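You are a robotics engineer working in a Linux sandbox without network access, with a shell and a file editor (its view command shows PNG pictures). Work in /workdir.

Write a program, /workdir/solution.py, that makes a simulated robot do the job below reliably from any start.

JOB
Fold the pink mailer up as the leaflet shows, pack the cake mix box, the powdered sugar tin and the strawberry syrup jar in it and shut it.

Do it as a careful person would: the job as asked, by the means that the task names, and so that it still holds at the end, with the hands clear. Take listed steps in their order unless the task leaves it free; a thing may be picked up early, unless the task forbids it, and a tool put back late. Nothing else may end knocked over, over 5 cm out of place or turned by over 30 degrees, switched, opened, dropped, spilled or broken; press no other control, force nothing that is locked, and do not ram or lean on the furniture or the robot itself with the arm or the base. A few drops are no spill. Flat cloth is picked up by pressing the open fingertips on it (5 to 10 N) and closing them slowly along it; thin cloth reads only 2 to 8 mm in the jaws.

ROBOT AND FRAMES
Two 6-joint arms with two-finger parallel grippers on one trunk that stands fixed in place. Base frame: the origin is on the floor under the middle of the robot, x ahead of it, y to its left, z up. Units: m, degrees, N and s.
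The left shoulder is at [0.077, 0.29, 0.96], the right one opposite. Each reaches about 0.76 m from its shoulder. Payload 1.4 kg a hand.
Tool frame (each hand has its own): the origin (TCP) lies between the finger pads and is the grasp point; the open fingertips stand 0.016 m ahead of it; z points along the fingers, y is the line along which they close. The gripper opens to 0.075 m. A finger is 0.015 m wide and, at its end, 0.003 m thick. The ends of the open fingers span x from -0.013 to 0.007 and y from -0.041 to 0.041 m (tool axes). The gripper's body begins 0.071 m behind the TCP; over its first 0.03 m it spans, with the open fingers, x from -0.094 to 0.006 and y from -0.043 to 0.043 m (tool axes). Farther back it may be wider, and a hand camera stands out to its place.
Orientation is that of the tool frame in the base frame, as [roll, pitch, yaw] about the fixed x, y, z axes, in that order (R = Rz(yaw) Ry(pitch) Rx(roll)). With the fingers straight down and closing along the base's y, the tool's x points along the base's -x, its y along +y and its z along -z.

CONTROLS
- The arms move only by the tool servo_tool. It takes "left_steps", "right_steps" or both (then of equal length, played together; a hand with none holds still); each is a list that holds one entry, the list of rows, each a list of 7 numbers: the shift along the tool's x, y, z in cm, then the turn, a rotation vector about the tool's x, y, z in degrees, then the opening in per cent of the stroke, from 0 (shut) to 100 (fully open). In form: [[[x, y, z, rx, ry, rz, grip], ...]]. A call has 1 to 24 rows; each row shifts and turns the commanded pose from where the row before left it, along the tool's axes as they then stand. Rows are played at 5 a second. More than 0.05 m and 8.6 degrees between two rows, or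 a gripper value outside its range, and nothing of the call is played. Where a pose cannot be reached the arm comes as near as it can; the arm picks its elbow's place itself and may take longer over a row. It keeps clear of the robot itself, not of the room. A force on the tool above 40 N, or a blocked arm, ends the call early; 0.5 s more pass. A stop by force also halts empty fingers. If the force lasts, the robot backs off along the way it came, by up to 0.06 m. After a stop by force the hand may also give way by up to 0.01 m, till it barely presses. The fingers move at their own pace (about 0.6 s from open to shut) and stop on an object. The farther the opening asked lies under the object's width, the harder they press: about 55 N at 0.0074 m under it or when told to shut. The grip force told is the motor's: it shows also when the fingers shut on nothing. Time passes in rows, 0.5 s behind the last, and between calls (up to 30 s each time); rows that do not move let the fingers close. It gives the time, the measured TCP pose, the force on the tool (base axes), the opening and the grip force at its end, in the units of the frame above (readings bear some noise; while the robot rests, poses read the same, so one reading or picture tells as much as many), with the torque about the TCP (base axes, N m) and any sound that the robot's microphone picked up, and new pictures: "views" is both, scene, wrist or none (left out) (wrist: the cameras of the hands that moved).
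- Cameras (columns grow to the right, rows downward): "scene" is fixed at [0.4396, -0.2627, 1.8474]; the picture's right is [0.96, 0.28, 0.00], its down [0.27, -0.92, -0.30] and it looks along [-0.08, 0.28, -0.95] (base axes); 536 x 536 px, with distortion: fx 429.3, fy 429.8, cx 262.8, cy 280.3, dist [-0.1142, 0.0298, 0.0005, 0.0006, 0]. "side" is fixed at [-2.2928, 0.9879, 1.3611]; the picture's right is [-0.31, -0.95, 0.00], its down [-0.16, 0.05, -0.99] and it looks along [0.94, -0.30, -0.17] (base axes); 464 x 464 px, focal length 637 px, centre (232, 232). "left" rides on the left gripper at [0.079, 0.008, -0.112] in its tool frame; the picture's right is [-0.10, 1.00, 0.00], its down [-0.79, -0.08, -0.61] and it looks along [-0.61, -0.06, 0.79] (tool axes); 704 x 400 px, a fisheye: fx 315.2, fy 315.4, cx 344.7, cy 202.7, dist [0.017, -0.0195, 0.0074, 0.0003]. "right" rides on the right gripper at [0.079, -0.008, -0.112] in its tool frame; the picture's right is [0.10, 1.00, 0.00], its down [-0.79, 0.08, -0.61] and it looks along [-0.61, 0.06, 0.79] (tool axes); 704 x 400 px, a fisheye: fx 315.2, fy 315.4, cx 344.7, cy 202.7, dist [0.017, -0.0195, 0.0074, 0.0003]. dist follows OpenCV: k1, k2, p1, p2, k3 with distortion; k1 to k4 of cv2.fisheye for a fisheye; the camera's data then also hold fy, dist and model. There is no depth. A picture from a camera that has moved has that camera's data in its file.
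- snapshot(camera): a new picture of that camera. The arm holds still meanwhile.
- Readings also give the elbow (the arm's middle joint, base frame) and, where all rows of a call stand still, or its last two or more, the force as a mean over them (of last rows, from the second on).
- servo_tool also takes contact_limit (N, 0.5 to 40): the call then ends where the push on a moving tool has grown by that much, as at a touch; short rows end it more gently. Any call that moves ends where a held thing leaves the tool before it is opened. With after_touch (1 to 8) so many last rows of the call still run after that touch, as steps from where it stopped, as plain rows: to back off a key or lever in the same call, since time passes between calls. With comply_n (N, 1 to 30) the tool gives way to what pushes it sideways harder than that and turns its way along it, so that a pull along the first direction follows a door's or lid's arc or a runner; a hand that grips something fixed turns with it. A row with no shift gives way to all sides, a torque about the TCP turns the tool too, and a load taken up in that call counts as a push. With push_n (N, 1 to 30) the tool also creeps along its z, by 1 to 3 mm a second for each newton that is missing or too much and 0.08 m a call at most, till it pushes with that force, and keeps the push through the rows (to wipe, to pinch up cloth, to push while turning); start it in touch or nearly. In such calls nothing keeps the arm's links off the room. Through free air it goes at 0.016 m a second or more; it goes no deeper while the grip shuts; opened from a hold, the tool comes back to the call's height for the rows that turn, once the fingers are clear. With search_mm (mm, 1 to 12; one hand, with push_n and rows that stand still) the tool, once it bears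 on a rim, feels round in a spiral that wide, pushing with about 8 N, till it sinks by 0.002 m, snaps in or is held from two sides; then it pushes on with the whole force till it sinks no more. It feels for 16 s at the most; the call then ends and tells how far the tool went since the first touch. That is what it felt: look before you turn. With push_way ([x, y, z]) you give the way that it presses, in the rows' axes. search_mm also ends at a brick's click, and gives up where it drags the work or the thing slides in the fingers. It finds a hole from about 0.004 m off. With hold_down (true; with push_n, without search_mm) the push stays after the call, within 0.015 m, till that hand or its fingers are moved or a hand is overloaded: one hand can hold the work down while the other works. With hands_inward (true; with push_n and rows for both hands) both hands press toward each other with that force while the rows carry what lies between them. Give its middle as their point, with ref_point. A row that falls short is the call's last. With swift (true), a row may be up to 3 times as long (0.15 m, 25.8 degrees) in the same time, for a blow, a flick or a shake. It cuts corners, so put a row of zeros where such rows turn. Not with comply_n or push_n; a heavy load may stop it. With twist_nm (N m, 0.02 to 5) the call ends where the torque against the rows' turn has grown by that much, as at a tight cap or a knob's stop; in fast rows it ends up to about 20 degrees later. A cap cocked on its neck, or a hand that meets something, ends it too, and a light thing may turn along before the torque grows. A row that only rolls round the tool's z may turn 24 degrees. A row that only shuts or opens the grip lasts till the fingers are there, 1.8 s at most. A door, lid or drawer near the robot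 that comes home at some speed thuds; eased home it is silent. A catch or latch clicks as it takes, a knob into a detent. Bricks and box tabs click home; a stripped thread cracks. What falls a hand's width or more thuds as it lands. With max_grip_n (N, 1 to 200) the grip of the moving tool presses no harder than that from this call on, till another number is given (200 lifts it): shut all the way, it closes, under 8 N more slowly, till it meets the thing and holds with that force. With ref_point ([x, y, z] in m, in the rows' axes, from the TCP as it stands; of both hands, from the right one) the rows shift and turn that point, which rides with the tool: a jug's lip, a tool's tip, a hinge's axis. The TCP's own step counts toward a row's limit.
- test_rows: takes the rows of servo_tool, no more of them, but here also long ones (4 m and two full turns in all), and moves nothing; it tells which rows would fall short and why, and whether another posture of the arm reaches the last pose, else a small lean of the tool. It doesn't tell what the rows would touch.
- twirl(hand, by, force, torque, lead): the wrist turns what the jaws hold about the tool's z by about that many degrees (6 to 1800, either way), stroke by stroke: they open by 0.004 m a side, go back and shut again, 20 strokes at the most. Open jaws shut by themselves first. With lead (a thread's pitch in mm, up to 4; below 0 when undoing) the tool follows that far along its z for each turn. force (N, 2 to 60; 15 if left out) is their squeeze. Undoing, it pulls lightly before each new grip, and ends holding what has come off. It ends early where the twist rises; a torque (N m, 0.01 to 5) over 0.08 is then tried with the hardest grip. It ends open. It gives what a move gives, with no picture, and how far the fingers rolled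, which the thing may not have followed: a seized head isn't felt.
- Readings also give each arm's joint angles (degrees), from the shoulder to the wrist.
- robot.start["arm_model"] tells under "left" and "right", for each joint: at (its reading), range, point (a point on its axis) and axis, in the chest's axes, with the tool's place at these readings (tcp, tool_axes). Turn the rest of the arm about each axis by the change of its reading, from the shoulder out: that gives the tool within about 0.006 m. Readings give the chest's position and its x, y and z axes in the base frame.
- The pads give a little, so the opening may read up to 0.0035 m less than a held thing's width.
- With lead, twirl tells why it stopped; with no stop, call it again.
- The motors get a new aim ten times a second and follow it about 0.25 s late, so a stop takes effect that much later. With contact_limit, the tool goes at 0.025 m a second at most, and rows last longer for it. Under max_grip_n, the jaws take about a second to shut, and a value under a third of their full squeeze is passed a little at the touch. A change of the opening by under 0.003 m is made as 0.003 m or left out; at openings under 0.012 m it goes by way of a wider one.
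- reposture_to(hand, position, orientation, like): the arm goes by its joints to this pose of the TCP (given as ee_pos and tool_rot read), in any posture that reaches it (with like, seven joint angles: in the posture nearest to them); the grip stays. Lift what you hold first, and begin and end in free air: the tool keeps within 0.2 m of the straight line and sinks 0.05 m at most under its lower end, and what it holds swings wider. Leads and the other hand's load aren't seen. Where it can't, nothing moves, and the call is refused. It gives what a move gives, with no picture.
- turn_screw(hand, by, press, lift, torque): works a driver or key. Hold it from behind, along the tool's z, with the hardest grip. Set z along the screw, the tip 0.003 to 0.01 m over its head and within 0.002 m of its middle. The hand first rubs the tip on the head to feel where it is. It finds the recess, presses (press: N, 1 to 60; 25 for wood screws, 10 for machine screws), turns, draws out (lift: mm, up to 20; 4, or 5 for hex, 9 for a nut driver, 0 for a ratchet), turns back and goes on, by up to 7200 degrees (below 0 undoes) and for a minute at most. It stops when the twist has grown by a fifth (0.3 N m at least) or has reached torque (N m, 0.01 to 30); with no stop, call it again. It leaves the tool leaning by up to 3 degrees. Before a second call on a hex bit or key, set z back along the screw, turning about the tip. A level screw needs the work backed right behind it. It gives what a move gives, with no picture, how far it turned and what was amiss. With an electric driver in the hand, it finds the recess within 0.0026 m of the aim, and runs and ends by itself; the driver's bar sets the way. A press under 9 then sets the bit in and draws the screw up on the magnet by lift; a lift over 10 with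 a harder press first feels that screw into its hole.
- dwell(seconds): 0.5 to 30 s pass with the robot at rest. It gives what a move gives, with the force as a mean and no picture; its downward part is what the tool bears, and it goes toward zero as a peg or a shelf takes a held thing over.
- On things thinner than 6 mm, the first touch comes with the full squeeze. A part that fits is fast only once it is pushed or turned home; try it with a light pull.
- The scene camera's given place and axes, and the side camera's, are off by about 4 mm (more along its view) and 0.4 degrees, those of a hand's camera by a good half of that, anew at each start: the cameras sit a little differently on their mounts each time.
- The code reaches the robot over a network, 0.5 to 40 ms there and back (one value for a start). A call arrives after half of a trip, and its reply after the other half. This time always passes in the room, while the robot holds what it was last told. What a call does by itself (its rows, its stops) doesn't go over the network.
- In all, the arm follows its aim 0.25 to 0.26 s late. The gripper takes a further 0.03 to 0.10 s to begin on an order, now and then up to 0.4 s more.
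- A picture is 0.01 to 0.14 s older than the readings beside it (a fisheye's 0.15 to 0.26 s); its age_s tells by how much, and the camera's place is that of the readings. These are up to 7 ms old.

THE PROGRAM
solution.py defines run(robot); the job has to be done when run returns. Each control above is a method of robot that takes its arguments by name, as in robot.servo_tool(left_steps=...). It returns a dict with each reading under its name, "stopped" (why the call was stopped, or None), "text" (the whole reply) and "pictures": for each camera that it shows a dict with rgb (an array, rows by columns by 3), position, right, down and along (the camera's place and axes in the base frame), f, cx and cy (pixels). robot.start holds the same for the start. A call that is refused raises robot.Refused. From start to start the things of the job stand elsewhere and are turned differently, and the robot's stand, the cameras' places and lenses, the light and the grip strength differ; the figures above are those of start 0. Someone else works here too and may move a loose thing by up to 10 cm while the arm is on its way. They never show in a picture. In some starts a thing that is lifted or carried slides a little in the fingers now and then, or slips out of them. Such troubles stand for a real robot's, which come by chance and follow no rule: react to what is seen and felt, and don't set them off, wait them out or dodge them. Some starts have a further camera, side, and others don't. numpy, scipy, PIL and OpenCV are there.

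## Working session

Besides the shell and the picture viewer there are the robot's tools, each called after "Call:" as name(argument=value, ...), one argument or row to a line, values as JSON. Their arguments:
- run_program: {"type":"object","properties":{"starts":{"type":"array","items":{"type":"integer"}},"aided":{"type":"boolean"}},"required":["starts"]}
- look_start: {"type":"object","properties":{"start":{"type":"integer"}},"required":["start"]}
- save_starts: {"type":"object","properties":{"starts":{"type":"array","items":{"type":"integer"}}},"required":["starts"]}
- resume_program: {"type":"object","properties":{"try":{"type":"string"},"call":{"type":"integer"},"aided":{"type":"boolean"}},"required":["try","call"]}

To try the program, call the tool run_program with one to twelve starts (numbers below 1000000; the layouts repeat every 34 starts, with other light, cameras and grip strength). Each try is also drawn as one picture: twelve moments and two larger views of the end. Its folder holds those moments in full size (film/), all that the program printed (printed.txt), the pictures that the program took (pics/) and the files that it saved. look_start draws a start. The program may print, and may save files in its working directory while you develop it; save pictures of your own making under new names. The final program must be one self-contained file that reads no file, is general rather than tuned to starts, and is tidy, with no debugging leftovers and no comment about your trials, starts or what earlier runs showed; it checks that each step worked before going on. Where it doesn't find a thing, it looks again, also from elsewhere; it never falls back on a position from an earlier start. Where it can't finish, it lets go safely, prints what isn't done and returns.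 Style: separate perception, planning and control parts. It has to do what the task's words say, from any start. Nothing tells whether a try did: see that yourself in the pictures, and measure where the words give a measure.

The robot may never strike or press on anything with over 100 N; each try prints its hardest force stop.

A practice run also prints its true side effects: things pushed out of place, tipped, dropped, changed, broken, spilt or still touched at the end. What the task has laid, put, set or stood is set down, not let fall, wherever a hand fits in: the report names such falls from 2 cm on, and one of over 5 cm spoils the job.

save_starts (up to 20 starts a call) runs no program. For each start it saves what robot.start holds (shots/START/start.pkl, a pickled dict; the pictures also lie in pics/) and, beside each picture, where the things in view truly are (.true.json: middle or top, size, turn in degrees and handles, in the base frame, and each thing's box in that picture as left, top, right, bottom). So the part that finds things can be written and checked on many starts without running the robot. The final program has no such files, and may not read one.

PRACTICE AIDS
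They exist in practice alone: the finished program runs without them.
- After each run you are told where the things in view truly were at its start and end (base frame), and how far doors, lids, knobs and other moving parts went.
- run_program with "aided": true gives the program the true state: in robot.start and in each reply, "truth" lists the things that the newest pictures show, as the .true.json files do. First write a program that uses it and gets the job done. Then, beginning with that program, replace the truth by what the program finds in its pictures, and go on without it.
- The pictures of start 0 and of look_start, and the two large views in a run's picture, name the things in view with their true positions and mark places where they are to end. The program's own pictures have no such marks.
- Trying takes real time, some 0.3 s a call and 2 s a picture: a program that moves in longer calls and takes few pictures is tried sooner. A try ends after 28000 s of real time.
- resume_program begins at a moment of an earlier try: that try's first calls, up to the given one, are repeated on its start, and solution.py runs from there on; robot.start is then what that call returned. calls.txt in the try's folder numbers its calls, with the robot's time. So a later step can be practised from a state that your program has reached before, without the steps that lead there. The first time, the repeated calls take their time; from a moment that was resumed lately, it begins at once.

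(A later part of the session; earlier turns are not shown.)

```bash
cd /workdir && cat src/e_planning.py src/f_control.py
```

```text
# ---------------------------------------------------------------------------------------------
# Planning: poses, clearance, routes
# ---------------------------------------------------------------------------------------------

@dataclass
class Way:
    """A waypoint of one hand."""
    pose: np.ndarray
    width: float = 0
    force: np.ndarray = field(default_factory=lambda: np.zeros(3))     # pressed on the world, base axes
    at: np.ndarray = field(default_factory=tip)                        # where it acts, tool frame
    angles: dict = field(default_factory=dict)                         # creases as they then stand
    touch: tuple = ()                                                  # panels that the fingers may meet
    carry: np.ndarray = field(default_factory=lambda: np.eye(4))       # how the mailer has then been moved

    def moved(self, F, x=0, y=0, z=0):
        """The same waypoint, shifted along the axes of frame F and without force."""
        return replace(self, pose=shift(*F[:3, :3] @ (x, y, z)) @ self.pose, force=np.zeros(3))

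    def pressing(self, F, force, at=None):
        return replace(self, force=F[:3, :3] @ np.array(force, float), at=self.at if at is None else at)


def way(F, point, camera, lean=(0, 0), width=0, finger=0, **more):
    """Fingers down at a point of frame F. The camera lies toward the heading `camera`, and the hand's
    top leans by `lean` toward x and y. `finger` picks the tip that is placed: 1, -1, or 0 for the middle."""
    at = tip(finger * width / 2)
    R = turn((-lean[1], lean[0], 0)) @ rz(camera + 180) @ DOWN
    return Way(F @ frame(R, np.array(point) - R @ at), width, at=at, **more)


class Stance:
    """An arm at a waypoint, with what is needed to measure its clearance."""

    def __init__(self, arm, w):
        q, self.room = arm.joints(w.pose)
        self.pose, self.width = w.pose, w.width
        self.true = balls(links(arm.hand, q + arm.offsets), w.width) + arm.base_error
        if w.force.any():
            q = q + arm.torques(q, w) / STIFFNESS
            self.room = min(self.room, room_of(q) + 2)
        self.read = balls(links(arm.hand, q), w.width)

    def ease(self):
        """Room to the joint limits and to the trunk's plate: 1 is ample, 0 is none."""
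        over = np.concatenate([self.read, self.true])[:, ::2] - (160, 868)
        plate = np.where(over.max(1) > 0, np.hypot(*np.maximum(over, 0).T), over.max(1)) - np.tile(RADII, 2)
        return min(self.room / 7, (plate.min() + 4) / 14)

    def clearance(self, mailer, blocks=(), touch=(), wanted=12):
        """Room to the table, the mailer and the blocks, in parts of what is wanted."""
        hand = hand_points(self.width)
        points = np.vstack([apply(self.pose, hand), self.true[HAND_BALLS:]])
        radii = np.r_[np.zeros(len(hand)), RADII[HAND_BALLS:]]
        frames = np.array(list(mailer.frames().values()) + [b.pose for b in blocks])
        bounds = np.concatenate([BOUNDS] + [[[-b.size / 2, b.size / 2]] for b in blocks])
        local = (points - frames[:, None, :3, 3]) @ frames[:, :3, :3]
        gaps = np.linalg.norm(local - np.clip(local, bounds[:, :1], bounds[:, 1:]), axis=-1) - radii
        height = points[:, 2] - radii - TABLE - CARD
        if touch:
            fingers = np.arange(len(points)) < 2 * len(FINGER)
            flat = (frames[:, 2, 2] > 0.99) & (np.abs(frames[:, 2, 3] - TABLE) < 10)
            met = [i for i, name in enumerate(NAMES) if name in touch or flat[i]]
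            gaps[np.ix_(met, fingers)] = np.inf
            height[fingers] += np.where(hand[fingers[:len(hand)], 2] > -20, np.inf, 4)
        return min(gaps.min() - 3, height.min()) / wanted


def arms_gap(one, other):
    """Room between stances of the two arms, as the controller reckons it and as it truly is."""
    least = np.inf
    for side in ('read', 'true'):
        a, b = (np.vstack([getattr(s, side) for s in stances]) for stances in (one, other))
        least = min(least, (cdist(a, b) - np.tile(RADII, len(one))[:, None] - np.tile(RADII, len(other))).min())
    return (least + 3) / 15


@dataclass
class Block:
    """A box-shaped obstacle."""
    pose: np.ndarray
    size: np.ndarray


PARKED = {hand: way(np.eye(4), (250, 400 * s, 980), 180 + 20 * s) for hand, s in zip(HANDS, SIDES)}


class Planner:
    """Rates and chooses ways for the arms among the mailer and the blocks."""

    def __init__(self, arms):
        self.arms = arms
        self.mailer = None
        self.blocks = []

    def rate(self, hand, ways, beat=-np.inf):
        """The least room along the waypoints (1 at most), and their stances. Gives up below `beat`."""
        stances, worst = [], 1.0
        for w in ways:
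            stances.append(Stance(self.arms[hand], w))
            worst = min(worst, stances[-1].ease())
            if worst <= beat:
                return worst, stances
        for w, stance in zip(ways, stances):
            mailer = Mailer(w.carry @ self.mailer.pose, {**self.mailer.angles, **w.angles})
            worst = min(worst, stance.clearance(mailer, self.blocks, w.touch))
            if worst <= beat:
                break
        return worst, stances

    def best(self, options, beside=(), floor=0.0, rated=None):
        """Of options (cost, hand, waypoints, ...), the one with the most room less its cost, and that
        value. `beside` are stances of the other arm; `rated` keeps ratings from call to call."""
        chosen, value = None, floor
        rated = {} if rated is None else rated
        for option in sorted(options, key=lambda o: o[0]):
            cost, hand, ways = option[:3]
            if 1 - cost <= value:
                break
            if id(option) not in rated:
                rated[id(option)] = self.rate(hand, ways, value + cost if not beside else cost)
            room, stances = rated[id(option)]
            if beside and room - cost > value:
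                room = min(room, arms_gap(stances, beside))
            if room - cost > value:
                chosen, value = option, room - cost
        return chosen, value

    def best_pair(self, workers, helpers):
        """The best of the workers' options together with one of the other hand's (hand -> options)."""
        ranked, rated = [], {}
        for option in workers:
            room, stances = self.rate(option[1], option[2], option[0])
            if room > option[0]:
                ranked.append((room - option[0], option, stances))
        chosen, value = None, 0.0
        for own, option, stances in sorted(ranked, key=lambda r: -r[0]):
            if own <= value:
                break
            helper, helps = self.best(helpers[OTHER[option[1]]], stances, value + option[0], rated)
            if helper:
                chosen, value = (option, helper), min(own, helps - option[0])
        return chosen, value

    def route(self, goals, wanted=20):
        """Waypoints that take the hands in `goals` there through free air: hand -> list, of equal lengths."""
        rng = np.random.default_rng(0)
        for extra in (0, 4, 9):
            nodes = {hand: self._stops(hand, goals.get(hand), extra, rng) for hand in HANDS}
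            legs = {}
            path = self._search(nodes, lambda a, b: self._free(nodes, legs, a, b, wanted))
            if path:
                return {hand: [w for a, b in zip(path, path[1:]) for w in legs[hand, a[k], b[k]][0]]
                        for k, hand in enumerate(HANDS) if hand in goals}
        raise Trouble('no free route for the arms')

    def _stops(self, hand, goal, extra, rng):
        """Joint angles and widths of the start, the goal and places to pass by."""
        arm = self.arms[hand]
        ends = [arm.goal] + ([goal] if goal else [])
        passes = []
        if goal:
            for end in ends:
                passes += [end.moved(np.eye(4), z=60), end.moved(end.pose, z=-50).moved(np.eye(4), z=110)]
            passes.append(replace(PARKED[hand], width=goal.width))
            for k in range(extra):
                near = blend(ends[k % 2].pose, PARKED[hand].pose, rng.uniform(0, 0.7))
                passes.append(Way(shift(*rng.normal((0, 0, 50), 50)) @ near, ends[k % 2].width))
        stops = [(*arm.joints(w.pose), w.width) for w in ends + passes]
        return [(q, width) for k, (q, room, width) in enumerate(stops) if k < len(ends) or room > 3]

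    @staticmethod
    def _search(nodes, free):
        """Shortest path over pairs of stops; legs are tested only when they are about to be used."""
        Q = [np.array([q for q, _ in nodes[hand]]) for hand in HANDS]
        cost = [np.abs((q[:, None] - q) * (1, 1, 1, .6, .6, .4)).max(-1) for q in Q]
        pairs = list(product(*(range(len(q)) for q in Q)))
        goal = tuple(min(1, len(q) - 1) for q in Q)

        def length(a, b):
            parts = [cost[k][a[k], b[k]] for k in (0, 1)]
            return max(parts) + 0.3 * min(parts) + 0.05

        queue, seen = [(0, 0, [(0, 0)])], set()
        while queue:
            _, gone, path = heappop(queue)
            if path[-1] in seen or (len(path) > 1 and not free(*path[-2:])):
                continue
            if path[-1] == goal:
                return path
            seen.add(path[-1])
            for pair in pairs:
                if pair not in seen:
                    far = gone + length(path[-1], pair)
                    heappush(queue, (far + length(pair, goal), far, path + [pair]))
        return None

    def _free(self, nodes, legs, a, b, wanted, count=12):
        for k, hand in enumerate(HANDS):
            if (hand, a[k], b[k]) not in legs:
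                arm, (qa, wa), (qb, wb) = self.arms[hand], nodes[hand][a[k]], nodes[hand][b[k]]
                ways = [Way(arm.pose_at(qa + (qb - qa) * t), wa + (wb - wa) * t) for t in np.linspace(0, 1, count + 1)]
                stances = [Stance(arm, w) for w in ways]
                ok = True
                if a[k] != b[k]:
                    rooms = [min(s.ease() * 2, s.clearance(self.mailer, self.blocks, (), wanted)) for s in stances]
                    ok = self._keeps(rooms, a[k] == 0, b[k] == 1)
                legs[hand, a[k], b[k]] = ways[1:], stances, ok
        (_, left, left_ok), (_, right, right_ok) = (legs[hand, a[k], b[k]] for k, hand in enumerate(HANDS))
        return left_ok and right_ok and self._keeps([0.7 * arms_gap([a], [b]) for a, b in zip(left, right)], True, True)

    @staticmethod
    def _keeps(rooms, from_start, to_goal):
        """Whether a leg keeps its room; next to the route's ends it may have as little as they have."""
        needed = np.ones(len(rooms))
        fade = np.linspace(0, 1.5, len(rooms))
        if from_start:
            needed = np.minimum(needed, rooms[0] - 0.1 + fade)
        if to_goal:
            needed = np.minimum(needed, rooms[-1] - 0.1 + fade[::-1])
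        return bool((np.array(rooms) >= needed).all())
# ---------------------------------------------------------------------------------------------
# Control
# ---------------------------------------------------------------------------------------------

STIFFNESS = np.array([80, 80, 80, 10, 10, 10.]) * 1000      # N mm for each radian
BACKLASH = np.radians([.2, .12, .07, .08, .15, .04])
SAG = np.radians([0, -.18, -.22, 0, 0, 0])
MAX_ROWS = 24


class Stopped(Trouble):
    """A move ended before its last row."""


def read_pose(reply, hand):
    R = Rotation.from_euler('xyz', reply[hand + '_tool_rot'], degrees=True).as_matrix()
    return frame(R, np.array(reply[hand + '_ee_pos']) * 1000)


class Arm:
    """One arm: its readings, what it was last told, and the errors between readings and truth."""

    def __init__(self, hand, reply):
        self.hand = hand
        self.errors = np.zeros(15)          # joint offsets, shift of the base, shift and turn of the camera
        self.command = read_pose(reply, hand)
        self.sense = np.zeros(6)            # the way in which each joint last moved
        self.trim = np.zeros(6)
        self.read(reply)
        self.goal = Way(self.pose(), self.width)

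    @property
    def offsets(self):
        return self.errors[:6]

    @property
    def base_error(self):
        return self.errors[6:9]

    def read(self, reply):
        self.q = joints_for(self.hand, read_pose(reply, self.hand))[0]
        self.force = np.array(reply[self.hand + '_force'])
        self.width = reply[self.hand + '_gripper_width'] * 1000
        lag = joints_for(self.hand, self.command)[0] - self.q
        self.slack = BACKLASH * np.clip(1.5 * lag / self.friction(self.q), -1, 1)

    def pose_at(self, q, errors=None):
        errors = self.errors if errors is None else errors
        return shift(*errors[6:9]) @ forward(self.hand, q + errors[:6])

    def pose(self):
        """Where the tool truly is."""
        return self.pose_at(self.q - self.slack)

    def joints(self, pose):
        """The readings at which the tool truly has this pose, and their room to the limits."""
        q, room = joints_for(self.hand, shift(*-self.base_error) @ pose)
        q = q - self.offsets
        return q, min(room + 3, room_of(q))

    def friction(self, q, load=0.0):
        """How far each joint trails its command; the shoulder's friction grows with its load (N mm)."""
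        chain = links(self.hand, q)
        points = np.array([chain[1][:3, 3], chain[2][:3, 3], chain[4][:3, 3], apply(chain[5], (-40, 0, -100))])
        weight = 9.8 * np.array([1.25, .97, .4, .7]) @ (points - chain[0][:3, 3]) @ chain[0][:3, 0]
        return np.radians([.39, .53 + .097e-3 * abs(weight - load), .88, .78, .87, .8])

    def torques(self, q, w):
        return jacobian(self.hand, q + self.offsets).T @ np.r_[w.force, np.cross(w.pose[:3, :3] @ w.at, w.force)]

    def row(self, w):
        """The row that leads to a waypoint, led on by the joints' friction and by the force to be applied."""
        q = self.joints(w.pose)[0]
        sense = np.clip(self.sense + (q - self.joints(self.goal.pose)[0]) / np.radians(.15), -1, 1)
        self.trim[sense * self.sense <= 0] = 0
        self.sense, self.goal = sense, w
        torques = self.torques(q, w)
        lead = sense * (self.friction(q, torques[1]) + BACKLASH) + SAG + self.trim + torques / STIFFNESS
        target = forward(self.hand, np.clip(q + lead, LOW, HIGH))
        distance, angle = apart(self.command, target)
        if max(distance / 49, angle / 8.5) > 1:
            target = blend(self.command, target, 1 / max(distance / 49, angle / 8.5))
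        step, self.command = inverse(self.command) @ target, target
        return [float(v) for v in (*step[:3, 3] / 10, *turn_vector(step[:3, :3]), np.clip(w.width / OPEN * 100, 0, 100))]

    def miss(self):
        """By how much the goal's working point is missed."""
        return apply(self.goal.pose, self.goal.at) - apply(self.pose(), self.goal.at)

    def lean_into_error(self):
        """Sets the lead of each joint that stands off its goal so that the next row takes it there."""
        error = self.joints(self.goal.pose)[0] - (self.q - self.slack)
        off = np.abs(error) > np.radians([.12, .12, .15, .25, .25, .4])
        short = off & (error * self.sense > 0.9 * np.abs(error))
        self.trim[short] += np.clip(0.8 * error[short], -.015, .015)
        self.trim[off & ~short] = 0
        self.sense[off] = np.sign(error[off])

    def forget_command(self, reply):
        self.command, self.sense, self.trim = read_pose(reply, self.hand), np.zeros(6), np.zeros(6)
        self.read(reply)
        self.goal = Way(self.pose(), self.goal.width)


def between(a, b, t):
    return replace(b, pose=blend(a.pose, b.pose, t), width=a.width + (b.width - a.width) * t,
                   force=a.force + (b.force - a.force) * t, at=a.at + (b.at - a.at) * t)


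class Rig:
    """Moves the arms along waypoints."""

    def __init__(self, robot):
        self.robot = robot
        self.reply = robot.start
        self.arms = {hand: Arm(hand, self.reply) for hand in HANDS}

    def move(self, paths, step=15, hold=0, views=None, **options):
        """Plays paths (hand -> waypoints) together, in rows of `step` mm, then `hold` rows at rest."""
        ways = self._divide(paths, step)
        count = len(next(iter(ways.values())))
        for first in range(0, count + hold, MAX_ROWS):
            last = min(first + MAX_ROWS, count + hold)
            rows = {hand + '_steps': [[self.arms[hand].row(w[min(k, count - 1)]) for k in range(first, last)]]
                    for hand, w in ways.items()}
            if views and last == count + hold:
                options['views'] = views
            self._take(self.robot.servo_tool(**rows, **options), paths)

    def _divide(self, paths, step):
        paths = {hand: [self.arms[hand].goal] + list(ways) for hand, ways in paths.items()}
        count = max(map(len, paths.values()))
        paths = {hand: ways + ways[-1:] * (count - len(ways)) for hand, ways in paths.items()}
        progress = [0]
        for k in range(count - 1):
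            spans = [(*apart(w[k].pose, w[k + 1].pose), np.linalg.norm(w[k].force - w[k + 1].force)) for w in paths.values()]
            progress.append(progress[-1] + max((np.array(spans) / (step, min(0.3 * step, 6.5), 3)).max(), 1e-3))
        marks = np.linspace(0, progress[-1], int(np.ceil(progress[-1])) + 1)[1:]
        places = [(min(int(p), count - 2), p) for p in np.interp(marks, progress, range(count))]
        return {hand: [between(w[k], w[k + 1], p - k) for k, p in places] for hand, w in paths.items()}

    def _take(self, reply, hands):
        self.reply = reply
        for arm in self.arms.values():
            arm.read(reply)
        if reply['stopped'] or 'short' in reply['text']:
            for hand in hands:
                self.arms[hand].forget_command(reply)
            raise Stopped(reply['stopped'] or 'a pose could not be reached')

    def settle(self, hands, within=1.5, tries=3):
        """Works off what friction leaves between the hands and their goals."""
        for _ in range(tries):
            off = [hand for hand in hands if np.linalg.norm(self.arms[hand].miss()) > within]
            if not off:
                return
            for hand in off:
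                self.arms[hand].lean_into_error()
            self.move({hand: [self.arms[hand].goal] for hand in off})

    def grip(self, hand, width, force=200, hold=0):
        """Sets the jaws and leaves the arm as it is; gives the width that they reach."""
        arm = self.arms[hand]
        arm.goal = replace(arm.goal, width=width)
        self.move({hand: [arm.goal]}, hold=hold, max_grip_n=force)
        return arm.width
```

```bash
cd /workdir && cat src/g_steps.py src/h_job.py dev/lab.py solution.py
```

```text
# ---------------------------------------------------------------------------------------------
# Planning: the moves of each step
# ---------------------------------------------------------------------------------------------

CREASE_MOMENT = {'front': 300, 'back ear': 90, 'inner': 170}     # N mm


def kind(name):
    return name if isinstance(name, str) else name[0]


def pinch_lift_ways(mailer, name, along, camera, lean, top):
    """Open jaws across a flat panel: hover, set down, and roll about the inner tip to `top` degrees."""
    E, length = mailer.crease(name), PANELS[name].length
    inner = -1 if camera == 0 else 1
    width = min(OPEN, length + 11)
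    touch = (name,)
    down = way(E, (along, width - length - 7, CARD + 6 * abs(sin(lean))), camera, (lean, -2), width, inner, touch=touch)
    pivot = E @ shift(along, width - length - 7, CARD)
    rolled = [replace(down, pose=pivot @ frame(rx(-a)) @ inverse(pivot) @ down.pose, angles={name: a}) for a in (0, top / 2, top)]
    return [down.moved(E, z=45), down] + [w.pressing(E, (0, 0, -n)) for w, n in zip(rolled, (20, 20, 14))]


def pinch_lift_options(mailer, name, places, tops):
    return [(0.004 * abs(lean) + 0.015 * (tops[0] - top) + 0.02 * k, hand, pinch_lift_ways(mailer, name, along, camera, lean, top), top)
            for hand, camera, lean, top, (k, along) in product(HANDS, (0, 180), (0, 15, -15, 30, -30), tops, enumerate(places))]


def scoop_ways(mailer, name, along, camera, lean, last):
    """The inner face of one finger comes down outside a lifted panel's edge and folds it to `last` degrees."""
    E, length, first = mailer.crease(name), PANELS[name].length, mailer.angle(name)
    outer = 1 if camera == 0 else -1
    force = CREASE_MOMENT[kind(name)] / length
    ways = []
    for a in np.linspace(first, last, 9):
        radius = length - np.interp(a, [10, 60, 90], [1, 10, 15])
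        behind = a - np.interp(a, [10, 25, 60, 90], [5, 10, 4, 1.5])
        w = way(E, (along, -radius * cos(behind), CARD / 2 + radius * sin(behind)), camera,
                (lean, -np.interp(a, [10, 60, 120, 160], [15, 15, 5, 0])), np.interp(a, [10, 60, 90], [45, 35, 24]),
                outer, angles={name: a}, touch=(name,))
        inward, onward = np.interp(a, [10, 50, 80], [1.2, .8, 0]) * force, (a > first) * np.interp(a, [130, 150], [0.9, 2 if name == 'front' else 1]) * force
        ways.append(w.pressing(E, (0, inward * cos(a) + onward * sin(a), onward * cos(a) - inward * sin(a))))
    return [ways[0].moved(E, y=-13, z=50), ways[0].moved(E, y=-13)] + ways


def hold_options(mailer, hand, places, states, press):
    """Shut fingertips that press on the card at one of the places while the creases pass through `states`."""
    options = []
    toward = np.degrees(np.arctan2(*apply(inverse(mailer.pose), MOUNT[hand])[1::-1]))
    leans = [(0, 0)] + list(product((22, 40), (0, 35, -35, 70, -70, 105, -105)))
    for (k, place), (tilt, side), camera in product(enumerate(places), leans, (0, 50, -50, 95, -95)):
        if tilt > 30 and abs(wrap(side - camera)) > 125:
            continue
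        lean = tilt * cos(toward + side), tilt * sin(toward + side)
        down = way(mailer.pose, (*place, CARD + 4 * sin(tilt)), toward + camera, lean, touch=('base',))
        options.append((0.004 * tilt + 0.05 * k, hand, [down.moved(mailer.pose, z=45), down.pressing(mailer.pose, (0, 0, -press))] +
                        [replace(down, angles=s) for s in states]))
    return options


def scoop_plan(planner, name, places, last, holds, press):
    mailer = planner.mailer
    states = [{name: a} for a in (mailer.angle(name), 90, 120, last)]
    workers = [(0.004 * abs(lean) + 0.02 * k, hand, scoop_ways(mailer, name, along, camera, lean, last), (along, camera, lean))
               for hand, camera, lean, (k, along) in product(HANDS, (0, 180), (0, 15, -15, 30, -30), enumerate(places))]
    helpers = {hand: hold_options(mailer, hand, holds, states, press) for hand in HANDS}
    return planner.best_pair(workers, helpers)


def touching(w, mailer, name, force=0.0):
    """The waypoint, shifted till its fingers just touch a panel's outer face, and pushing on it."""
    F = mailer.bent(w.angles).frames()[name]
    outline = np.array(PANELS[name].outline, np.float32)
    points = apply(inverse(F) @ w.pose, hand_points(w.width)[:2 * len(FINGER)])
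    near = points[np.abs(points[:, 2]) < 45]
    beyond = np.array([-cv2.pointPolygonTest(outline, (float(x), float(y)), True) for x, y, _ in near])
    depth = (near[:, 2] - 1.2 * np.maximum(beyond, 0) ** 1.5).max()
    return w.moved(F, z=-depth).pressing(F, (0, 0, force))


def clamp_options(mailer, name, angle, places, states, height=45):
    """Jaws that come down astride a standing wall and hold it at `angle`."""
    W = mailer.crease(name) @ about(rx(90 - angle), (0, 0, CARD / 2))
    options = {hand: [] for hand in HANDS}
    for hand, camera, lean, (k, along) in product(HANDS, (0, 180), (0, 15, -15, 30, -30, 42, -42), enumerate(places)):
        down = way(W, (along, 0, height), camera, (lean, 0), 50, touch=(name,))
        shut = [replace(down, width=CARD, angles={name: angle, **s}) for s in states]
        options[hand].append((0.004 * abs(lean) + 0.04 * k, hand, [down.moved(W, z=60), down] + shut))
    return options


def front_ear_ways(mailer, side, wall, camera, swing, lean, last):
    """Shut fingers that sweep a front ear round, from behind its outer face."""
    name, M = ('front ear', side), mailer.pose
    ways = []
    for a in np.linspace(-8, last, 9):
        angles = {'front': wall, name: a}
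        point = apply(inverse(M) @ mailer.bent(angles).frames()[name], (side * 151, -110, 0))
        w = way(M, point, 90 + side * (camera + swing * (a / last - 0.5)), (side * lean[0], lean[1]), angles=angles, touch=(name,))
        ways.append(touching(w, mailer, name, 2.0 * (a > 0)))
    return [ways[0].moved(M, y=-14, z=55), ways[0].moved(M, y=-14)] + ways + [ways[5].moved(M, z=55)]


def front_ear_plan(planner, side, wall, last):
    mailer = planner.mailer
    workers = [(0.004 * np.hypot(*lean) + 0.001 * abs(camera - 90), hand, front_ear_ways(mailer, side, wall, camera, swing, lean, last))
               for camera, swing, lean in product((90, 120, 150, 180, 210), (0, 60), [(0, 0), (15, 0), (28, 0), (15, -15), (15, 15)])
               for hand in HANDS]
    states = [{('front ear', side): a} for a in (0, last)]
    return planner.best_pair(workers, clamp_options(mailer, 'front', wall, [-side * x for x in (45, 25, 65)], states))


def crank_ways(mailer, side, camera, leans, last):
    """Jaws that take a standing back ear and, with it, swing the back wall up to `last` degrees."""
    name, M = ('back ear', side), mailer.pose
    ways = []
    for a in np.linspace(0, last, 7):
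        angles = {name: 90, 'back': a}
        point = apply(inverse(M) @ mailer.bent(angles).frames()[name], (side * 146, 112, CARD / 2))
        w = way(M, point, camera, (0, -np.interp(a, [0, last], leans)), CARD, angles=angles, touch=(name,))
        radial = point[1:] - (66.5, CARD / 2)
        force = (a > 0) * (CREASE_MOMENT['front'] + 70 * cos(a)) / (radial @ radial)
        ways.append(w.pressing(M, (0, -force * radial[1], force * radial[0])))
    return [replace(ways[0], width=45).moved(M, z=55), replace(ways[0], width=45)] + ways


def crank_plan(planner, side, last):
    mailer = planner.mailer
    workers = [(0.003 * abs(leans[1] - 40) + 0.003 * abs(leans[0] - 20), hand, crank_ways(mailer, side, camera, leans, last))
               for hand, camera, leans in product(HANDS, (-90, 90), product((5, 20, 35), (34, 40, 46)))]
    states = [{'back': a} for a in (0, last)]
    places = [(-side * x, y) for x, y in [(20, 10), (45, 10), (20, -15), (45, -15), (0, 10)]]
    return planner.best_pair(workers, {hand: hold_options(mailer, hand, places, states, 20) for hand in HANDS})


def roll_ways(mailer, side, along, camera, lean, tilt):
    """Shut fingers lift a side by its edge and roll it over the ears; then the jaws part, reach down on
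    both faces and close it. Gives the waypoints of the lift and of the closing."""
    outer, rim, inner = ('outer', side), ('rim', side), ('inner', side)
    E, start = mailer.crease(outer), mailer.angle(inner) + mailer.angle(rim)
    touch = (outer, rim, inner)
    finger = -1 if camera == 0 else 1

    def state(wall, top):
        share = np.clip(top - start, 0, None) / 2
        return {outer: wall, rim: min(share, 90), inner: top - min(share, 90)}

    def spot(angles, radius):
        return apply(inverse(E) @ mailer.bent(angles).frames()[inner], (side * (188 + radius), side * along, 0))

    lift = []
    for wall, top, radius, back, force in [
            (0, start, 62, tilt, 0), (12, start, 60, tilt, 1.2), (30, start, 57, tilt, 1.2), (50, start, 56, tilt - 5, 1.2),
            (70, start, 55, 25, 1.3), (90, start + 3, 55, 20, 1.5), (90, 45, 53, 12, 3), (90, 68, 47, 4, 3.5), (90, 90, 38, -6, 4.2)]:
        angles = state(wall, top)
        w = way(E, spot(angles, radius), camera, (lean, -back), angles=angles, touch=touch)
        lift.append(touching(w, mailer, inner, force))
    close = []
    for top in (90, 105, 120, 135, 150, 165, 180):
        angles = {outer: 90, rim: min(top / 2, 90), inner: top - min(top / 2, 90)}
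        point = spot(angles, 38)
        w = way(E, point, camera, (lean, np.interp(top, [90, 120], [6, 0])), point[1] + np.interp(top, [90, 150, 180], [7, 4, 1.5]),
                finger, angles=angles, touch=touch + (('front ear', side), ('back ear', side)))
        close.append(w.pressing(E, (0, 0, -4.2 * max(cos(top - 90), 0.5))))
    return [lift[0].moved(E, y=-14, z=50), lift[0].moved(E, y=-14)] + lift, close


def roll_options(mailer, side):
    options = []
    for hand, along, camera, lean, tilt in product(HANDS, (0, -12), (-90, 90), (18, 25, 32), (35, 28)):
        lift, close = roll_ways(mailer, side, side * along, 90 - side * camera, -side * lean, tilt)
        options.append((0.004 * lean - 0.07 + 0.01 * (35 - tilt), hand, lift + close, len(lift)))
    return options


def drag_plan(planner, target, press):
    """Both hands press on the base and slide the mailer to the target pose."""
    mailer = planner.mailer
    motions = [blend(mailer.pose, target, t) @ inverse(mailer.pose) for t in np.linspace(0, 1, 5)]
    options = {}
    for hand, side in zip(HANDS, (-1, 1)):
        options[hand] = []
        for cost, _, (over, down) in hold_options(mailer, hand, [(side * 70, 0), (side * 45, 0), (side * 60, -30)], [], press):
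            ways = [replace(down, pose=m @ down.pose, carry=m) for m in motions]
            options[hand].append((cost, hand, [over] + ways + [ways[-1].moved(target, z=45)]))
    first = []
    for _ in range(4):
        option = planner.best([o for o in options['right'] if all(o is not f for f in first)])[0]
        first += [option] if option else []
    return planner.best_pair(first, options)
# ---------------------------------------------------------------------------------------------
# The steps of the job
# ---------------------------------------------------------------------------------------------

class Job:
    def __init__(self, rig):
        self.rig, self.arms, self.move = rig, rig.arms, rig.move
        self.planner = Planner(rig.arms)

    @property
    def mailer(self):
        return self.planner.mailer

    def note(self, *_):
        pass

    def go(self, goals, **options):
        self.move(self.planner.route(goals), step=40, **options)

    def alone(self, hand, ways):
        """Goes to the first of the waypoints, with the other hand out of the way of them all."""
        other = self.arms[OTHER[hand]]
        stances = self.planner.rate(hand, ways)[1]
        goals = {hand: ways[0]}
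        if arms_gap(stances, [Stance(other, other.goal)]) < 3:
            goals[other.hand] = PARKED[other.hand]
        self.go(goals)

    def pinch_lift(self, name, places, tops=(50, 40, 32), press=18, squeeze=12):
        """Takes a flat panel from crease to edge and tips it up, so that its edge stays off the table."""
        option, value = self.planner.best(pinch_lift_options(self.mailer, name, places, tops))
        if not option:
            raise Trouble(f'no hand reaches the {name}')
        _, hand, ways, top = option
        arm, down, E = self.arms[hand], ways[1], self.mailer.crease(name)
        self.note('pinch %s %.2f top %d' % (name, value, top), down)
        self.alone(hand, ways)
        self.move({hand: [down.moved(E, z=9)]})
        self.rig.settle([hand])
        self.note('above', E, hand)
        inner = np.sign(down.at[1])
        self.move({hand: [down, down.pressing(E, (0, 0, -0.6 * press), tip(8 * inner)),
                          down.pressing(E, (0, 0, -press), tip(inner * down.width / 3))]}, step=6)
        self.note('down', E, hand)
        held = self.rig.grip(hand, 0, squeeze)
        at = tip(inner * held / 2)
        place = apply(inverse(E) @ arm.pose(), at)
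        self.note('shut %s' % place, E, hand)
        pivot = E @ shift(place[0], place[1], CARD)

        def rolled(angle, force):
            pose = pivot @ frame(rx(-angle)) @ inverse(pivot) @ down.pose
            return Way(pose).pressing(E, (0, 0, -force), tip(inner * (held / 2 + 8)))

        self.move({hand: [rolled(a, np.interp(a, [20, 60], [press, 0.6 * press])) for a in np.linspace(5, top, 4)]}, step=14, hold=2)
        self.note('top', E, hand)
        kept = arm.width > PANELS[name].length - 14
        self.move({hand: [rolled(0.45 * top, 0.5 * press), rolled(0.4 * top, 0)]}, step=20)
        self.rig.grip(hand, min(OPEN, held + 8), hold=0)
        self.move({hand: [replace(rolled(0.3 * top, 0), width=min(OPEN, held + 8)).moved(E, z=60)]}, step=20)
        self.mailer.angles[name] = 0.57 * (top - 12) * kept
        return kept

    def scoop(self, name, places, last, holds, press):
        """Folds a lifted panel well past upright while the other hand holds the blank down."""
        options, value = scoop_plan(self.planner, name, places, last, holds, press)
        if not options:
            raise Trouble(f'the hands do not reach the {name}')
        (_, hand, ways, _), (_, other, holding) = options
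        E = self.mailer.crease(name)
        self.note('scoop %s %.2f' % (name, value), ways[2], holding[1])
        self.go({hand: ways[0], other: holding[0]})
        hold = holding[2]
        self.move({hand: [ways[1].moved(E, z=8)], other: [hold.moved(E, z=9)]})
        self.rig.settle([hand], 2)
        self.note('above', E, hand, other)
        self.move({hand: [ways[1]], other: [hold, hold.pressing(E, (0, 0, -press))]}, step=8)
        self.move({hand: [ways[1].moved(E, y=7), ways[2]]}, step=8)
        self.note('touch', E, hand, other)

        def against(w):
            return replace(hold, force=np.r_[-0.6 * w.force[:2], -press])

        for part in (ways[3:6], ways[6:]):
            self.move({hand: part, other: [against(w) for w in part]}, step=12, hold=4 * (part[-1] is ways[-1]), views='scene')
            self.note('fold', E, hand, other)
        back = [w.moved(E) for w in ways[:1:-1] if w.angles[name] > 0.42 * last]
        self.move({hand: back + [back[-1].moved(E, y=-8, z=50)], other: [hold.pressing(E, (0, 0, -8))]}, step=25)
        self.move({other: [hold, holding[0]]}, step=20)
        self.mailer.angles[name] = 0.59 * (last - 12)

    def front_ear(self, side, wall=86, last=160):
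        options, value = front_ear_plan(self.planner, side, wall, last)
        if not options:
            raise Trouble('the hands do not reach a front ear')
        (_, hand, ways), (_, other, holding) = options
        M = self.mailer.pose
        self.note('front ear %d %.2f' % (side, value), ways[2], ways[-2], holding[1])
        self.go({hand: ways[0], other: holding[0]})
        self.move({hand: [ways[1]], other: [holding[1]]})
        self.rig.settle([other], 2)
        self.rig.grip(other, 0, 30)
        self.move({other: [replace(holding[1], width=0).pressing(M, (0, 0, -6))]})
        self.note('clamped', M, hand, other)
        for part in (ways[2:7], ways[7:-1]):
            self.move({hand: part}, step=15, hold=4 * (part[-1] is ways[-2]), views='scene')
            self.note('sweep', M, hand, other)
        self.move({hand: [w.moved(M) for w in ways[-3:-7:-1]] + [ways[-6].moved(M, z=55)]}, step=25)
        self.move({other: [replace(holding[1], width=0)]})
        self.rig.grip(other, 50)
        self.move({other: [holding[0]]}, step=20)
        self.mailer.angles['front ear', side] = 0.59 * (last - 12)

    def crank(self, side, last=86):
        options, value = crank_plan(self.planner, side, last)
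        if not options:
            raise Trouble('the hands do not reach a back ear')
        (_, hand, ways), (_, other, holding) = options
        M, hold = self.mailer.pose, holding[2]
        self.note('crank %d %.2f' % (side, value), ways[2], ways[-1], hold)
        self.go({hand: ways[0], other: holding[0]})
        self.move({hand: [ways[1]], other: [hold.moved(M, z=9)]})
        self.rig.settle([hand], 2)
        self.move({other: [hold, holding[1]]}, step=8)
        self.rig.grip(hand, 0, 14)
        self.note('gripped', M, hand, other)
        for part in (ways[3:6], ways[6:]):
            self.move({hand: [replace(w, width=0) for w in part],
                       other: [replace(hold, force=np.r_[-0.6 * w.force[:2], -20]) for w in part]}, step=12, hold=2, views='scene')
            self.note('crank', M, hand, other)
        self.rig.grip(hand, 0, 45)
        self.move({other: [hold, holding[0]]}, step=15, views='scene')
        self.note('left', M, hand, other)
        self.mailer.angles.update(ways[-1].angles)
        return hand

    def roll(self, side, holder):
        hand = OTHER[holder]
        option, value = self.planner.best([o for o in roll_options(self.mailer, side) if o[1] == hand],
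                                          [Stance(self.arms[holder], self.arms[holder].goal)])
        if not option:
            raise Trouble('the hands do not reach a side')
        _, _, ways, count = option
        M = self.mailer.pose
        self.note('roll %d %.2f' % (side, value), ways[2], ways[-1])
        self.go({hand: ways[0]})
        self.move({hand: [ways[1]]})
        self.rig.settle([hand], 2)
        for part in (ways[2:4], ways[4:6], ways[6:8], ways[8:count], ways[count:count + 1], ways[count + 1:count + 4], ways[count + 4:]):
            self.move({hand: part}, step=10, views='scene', max_grip_n=200)
            self.note('roll', M, hand, holder)
        self.rig.grip(hand, 0, 50)
        self.note('shut', M, hand, holder)

    def drag(self, target, press=9):
        options, value = drag_plan(self.planner, target, press)
        if not options:
            raise Trouble('the hands do not reach the base')
        paths, M = {hand: ways for _, hand, ways in options}, self.mailer.pose
        self.note('drag %.2f' % value, *[ways[1] for ways in paths.values()])
        self.go({hand: ways[0] for hand, ways in paths.items()})
        self.move({hand: [ways[1].moved(M, z=8), ways[1].moved(M), ways[1]] for hand, ways in paths.items()}, step=10)
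        for hand, ways in paths.items():
            along = ways[-2].pose[:3, 3] - ways[1].pose[:3, 3]
            pull = 0.3 * press * along / max(np.linalg.norm(along), 10)
            paths[hand] = [replace(w, force=w.force + pull) for w in ways[2:-1]] + [ways[-2], ways[-2].moved(M), ways[-1]]
        self.move(paths, step=10)
        self.mailer.pose = target
import sys,os,pickle,glob,time,copy,traceback
sys.path[:0]=['/workdir/dev','/workdir/tools']
for f in sorted(glob.glob('/workdir/src/*.py')): exec(compile(open(f).read(),f,'exec'))
from PIL import Image
np.set_printoptions(precision=1,suppress=True,linewidth=190)
TN={'front wall':'front','back wall':'back','lid':'lid','front flap':'flap','flap':'flap','lid flap':'flap','tuck flap':'flap'}
for s_,n_ in((1,'right'),(-1,'left')):
    for a_,b_ in(('front ear',)*2,('back ear',)*2,('outer wall','outer'),('wall top','rim'),('inner wall','inner'),('lid wing','wing'),('wing','wing')): TN[n_+' '+a_]=(b_,s_)
def short(n): return n[:2] if isinstance(n,str) else 'lr'[n[1]>0]+'.'+''.join(w[:2] for w in n[0].split())
def true_mailer(things,old=None):
    T={t['name'].replace('pink mailer ',''):t for t in things}; ang=dict(old.angles) if old else {}
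    for k,t in T.items():
        if 'now' in t: ang[TN[k]]=t['now']
    A=[];B=[]
    for k,v in{'front wall':(0,-66.5),'back wall':(0,66.5),'right outer wall':(108.2,0),'left outer wall':(-108.2,0),'pink mailer':(0,0)}.items():
        if k in T: A.append(v); B.append(np.array(T[k].get('pivot',T[k]['centre'])[:2])*1000)
    if len(A)<2: return Mailer(old.pose,ang) if old else None
    A=np.array(A);B=np.array(B);a=A-A.mean(0);b=B-B.mean(0)
    th=np.degrees(np.arctan2((a[:,0]*b[:,1]-a[:,1]*b[:,0]).sum(),(a*b).sum()))
    return Mailer(frame(rz(th),[*(B.mean(0)-rz(th)[:2,:2]@A.mean(0)),740]),ang)
def describe(m): return 'M(%.0f,%.0f,%.1f) '%(*m.pose[:2,3],heading(m.pose))+' '.join('%s=%.0f'%(short(k),v) for k,v in m.angles.items() if abs(v)>1.5)
class Tap:
    """wraps robot: keeps truth, numbers calls, saves pictures with state"""
    def __init__(s,robot): s.r=robot; s.start=robot.start; s.Refused=robot.Refused; s.m=None; s.n=0; s.things={}; s.rig=None; s.note(robot.start)
    def note(s,r):
        s.last=r
        if r.get('truth'):
            s.m=true_mailer(r['truth'],s.m); s.things.update({t['name']:t for t in r['truth']})
    def __getattr__(s,k):
        def f(**a):
            r=getattr(s.r,k)(**a); s.n+=k not in('snapshot','test_rows'); s.note(r) if k!='test_rows' else 0
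            if k!='test_rows':
                if r['stopped'] or 'short' in r['text']: print('!!',r['t'],r['stopped'],[l[-110:] for l in r['text'].split('\n') if 'short' in l])
                for l in r['text'].split('\n'):
                    if 'sound' in l or 'heard' in l or 'click' in l: print('    %.1f'%r['t'],l)
            return r
        return f
class LabRig(Rig):
    def _take(s,reply,hands):
        try: Rig._take(s,reply,hands)
        finally:
            pickle.dump((s.arms,s.robot.m,s.robot.n,getattr(s,'extra',None)),open('st_%.1f.pkl'%reply['t'],'wb'))
class Lab(Job):
    def __init__(s,robot,run=None):
        sys.stdout=sys.stdout if hasattr(type(robot),'mock') else open('log.txt','w',buffering=1); s.robot=Tap(robot); s.rig=LabRig(s.robot)
        if run:
            t=robot.start['t']; f=min(glob.glob('/workdir/runs/%s_*/st_*.pkl'%run),key=lambda f:abs(float(f.split('st_')[-1][:-4])-t))
            s.rig.arms,s.robot.m,s.robot.n,s.rig.extra=pickle.load(open(f,'rb')); print('resume',t,f[-13:])
            if hasattr(type(robot),'mock'): robot.set(s.rig.arms); s.rig.reply=robot.start
            for a in s.rig.arms.values(): a.read(robot.start); a.goal=Way(**a.goal.__dict__)
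        Job.__init__(s,s.rig); s.plan=s.planner; s.look()
    def look(s,names=None):
        if hasattr(type(s.robot.r),'mock') and s.plan.mailer: s.robot.m=s.plan.mailer
        s.robot.snapshot(camera='scene'); s.plan.mailer=s.robot.m.bent({}); print('  look',describe(s.robot.m)); return s.robot.m
    def goto(s,goals,**k): s.move(s.plan.route(goals),step=40,**k)
    def note(s,tag,*a):
        if a and isinstance(a[0],Way): print(tag,' || '.join(show(s.plan,w) for w in a))
        else: s.say(tag,*a)
    def say(s,tag,F=None,*hands):
        if hasattr(type(s.robot.r),'mock'): return
        F=s.plan.mailer.pose if F is None else F; o=''
        for h in hands:
            a=s.arms[h]; o+=' %s%s e%s F%s w%.1f'%(h[0].upper(),apply(inverse(F)@a.pose(),a.goal.at),-a.miss()@F[:3,:3],a.force@F[:3,:3],a.width)
        print('%.1f c%d'%(s.rig.reply['t'],s.robot.n),tag,o,'|',describe(s.robot.m))
    def shot(s,name,cams=HANDS):
        for h in cams*(not hasattr(type(s.robot.r),'mock')):
            r=s.robot.snapshot(camera=h); a=s.arms[h]
            pickle.dump((r['pictures'][h],a.pose(),forward(h,a.q),a.errors,a.width,s.robot.m,{k:(b.pose(),b.width,b.q+b.offsets) for k,b in s.arms.items()}),open('shot_%s_%s.pkl'%(name,h),'wb'))
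            Image.fromarray(r['pictures'][h]['rgb']).save('%s_%s.png'%(name,h))
    def calibrate(s):
        import flat,cam
        M=s.robot.m.pose.copy(); Mm=M.copy(); Mm[:3,3]/=1000; views={h:[] for h in HANDS}
        for it,(x,y,z,yaw,pit,rol) in enumerate([(360,160,870,29,0,0),(450,130,830,6,-17,6),(420,200,800,63,-11,-11),(330,130,810,69,-6,17),(300,200,860,6,-29,0),(420,170,850,-17,6,17)]):
            s.goto({h:Way(frame(rz(-k*yaw)@ry(pit)@rx(-k*rol)@DOWN,[x,M[1,3]*.5+k*y,z])) for h,k in zip(HANDS,SIDES)},hold=2,views='wrist')
            for h,a in s.arms.items():
                c=cam.Cam(s.rig.reply['pictures'][h]); X=inverse(read_pose(s.rig.reply,h))@frame(c.R,c.p*1000)
                mount=lambda e:X@frame(turn(e[12:]),e[9:12]); U=a.pose()@mount(a.errors); c.R,c.p=U[:3,:3],U[:3,3]/1000
                T,g,_,_=flat.fit_cam(c,Mm); T[:3,3]*=1000
                if g.sum()>80: views[h].append((a.q-a.slack,T))
                pr=np.r_[[.06]*6,[20]*3,[2]*3,[.25]*3]; k=np.array([0,0,150])
                def f(e):
                    D=[inverse(a.pose_at(q,e)@mount(e))@T for q,T in views[h]]
                    return np.r_[np.ravel([np.r_[apply(d,k)-k,turn_vector(d[:3,:3])/.17] for d in D]),e/pr]
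                o=least_squares(f,a.errors,loss='soft_l1',x_scale=pr); qg=a.joints(a.goal.pose)[0]; a.errors=o.x; a.goal=replace(a.goal,pose=a.pose_at(qg))
                if it==5: print(h,len(views[h]),np.sqrt((o.fun[:-15].reshape(-1,6)**2).mean(0)),np.degrees(o.x[:6]),o.x[6:])
def guarded(f):
    def run(robot):
        try: f(robot)
        except Exception: print(traceback.format_exc()[-700:])
    return run
def fake(x,y,yaw,angles={}):
    arms={}
    for h in HANDS:
        T=PARKED[h].pose; arms[h]=Arm(h,{h+'_tool_rot':Rotation.from_matrix(T[:3,:3]).as_euler('xyz',degrees=True),h+'_ee_pos':T[:3,3]/1000,h+'_force':[0,0,0],h+'_gripper_width':0})
    p=Planner(arms); p.mailer=Mailer(frame(rz(yaw),(x,y,740)),dict(angles)); return p
def show(p,w):
    T=inverse(p.mailer.pose)@w.pose; z=-T[:3,2]; t=np.degrees(np.arccos(z[2])); return '%s cam%.0f lean%s'%(np.round(apply(T,w.at)).astype(int),heading(T),np.round(z[:2]/max(np.hypot(*z[:2]),1e-9)*t).astype(int))
def why(p,hand,ways):
    """worst joint room, plate gap and nearest panel"""
    o=[]
    for i,w in enumerate(ways):
        st=Stance(p.arms[hand],w); q=np.degrees(p.arms[hand].joints(w.pose)[0]); m=p.mailer.bent(w.angles)
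        c=st.clearance(m,p.blocks,w.touch,1); who=''
        if c<12:
            hp=hand_points(w.width); pts=np.vstack([apply(w.pose,hp),st.true[HAND_BALLS:]]); rad=np.r_[np.zeros(len(hp)),RADII[HAND_BALLS:]]; b=(1e9,'')
            for k,(n,F) in enumerate(m.frames().items()):
                l=apply(inverse(F),pts); g=np.linalg.norm(l-np.clip(l,*BOUNDS[k]),axis=1)-rad
                if n in w.touch or (w.touch and F[2,2]>.99 and abs(F[2,3]-740)<10): g[:2*len(FINGER)]=1e9
                j=g.argmin(); b=min(b,(g[j],short(n)+':'+(str(hp[j].astype(int)).replace(' ',',') if j<len(hp) else 'B%d'%(j-len(hp)+HAND_BALLS))))
            who='%.0f'%c+(b[1] if b[0]-3<c+.5 else 'table')
        j=np.minimum(q-np.degrees(LOW),np.degrees(HIGH)-q).argmin()
        e=('j%d=%.0f/r%.0f'%(j,q[j],st.room) if st.room<7 else 'plate%.1f'%st.ease() if st.ease()<1 else '')
        if e or who: o.append('%d[%s %s]'%(i,e,who))
    return ' '.join(o)
def why2(p,hand,ways,other):
    b=Stance(p.arms[OTHER[hand]],other); o=[]
    for i,w in enumerate(ways):
        a=Stance(p.arms[hand],w); g=np.minimum(cdist(a.read,b.read),cdist(a.true,b.true))-RADII[:,None]-RADII
        if g.min()<12: o.append('%d[%.0f %d-%d]'%(i,g.min(),*np.unravel_index(g.argmin(),g.shape)))
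    return ' '.join(o)
import sys; sys.path.insert(0,'/workdir/dev')
from lab import *
@guarded
def run(robot):
    j=Lab(robot,'027')
    j.shot('a')
    for s in SIDES: j.front_ear(s); j.look()
    j.shot('b')
    h=j.crank(1); j.look(); j.roll(-1,h); j.shot('c')
```

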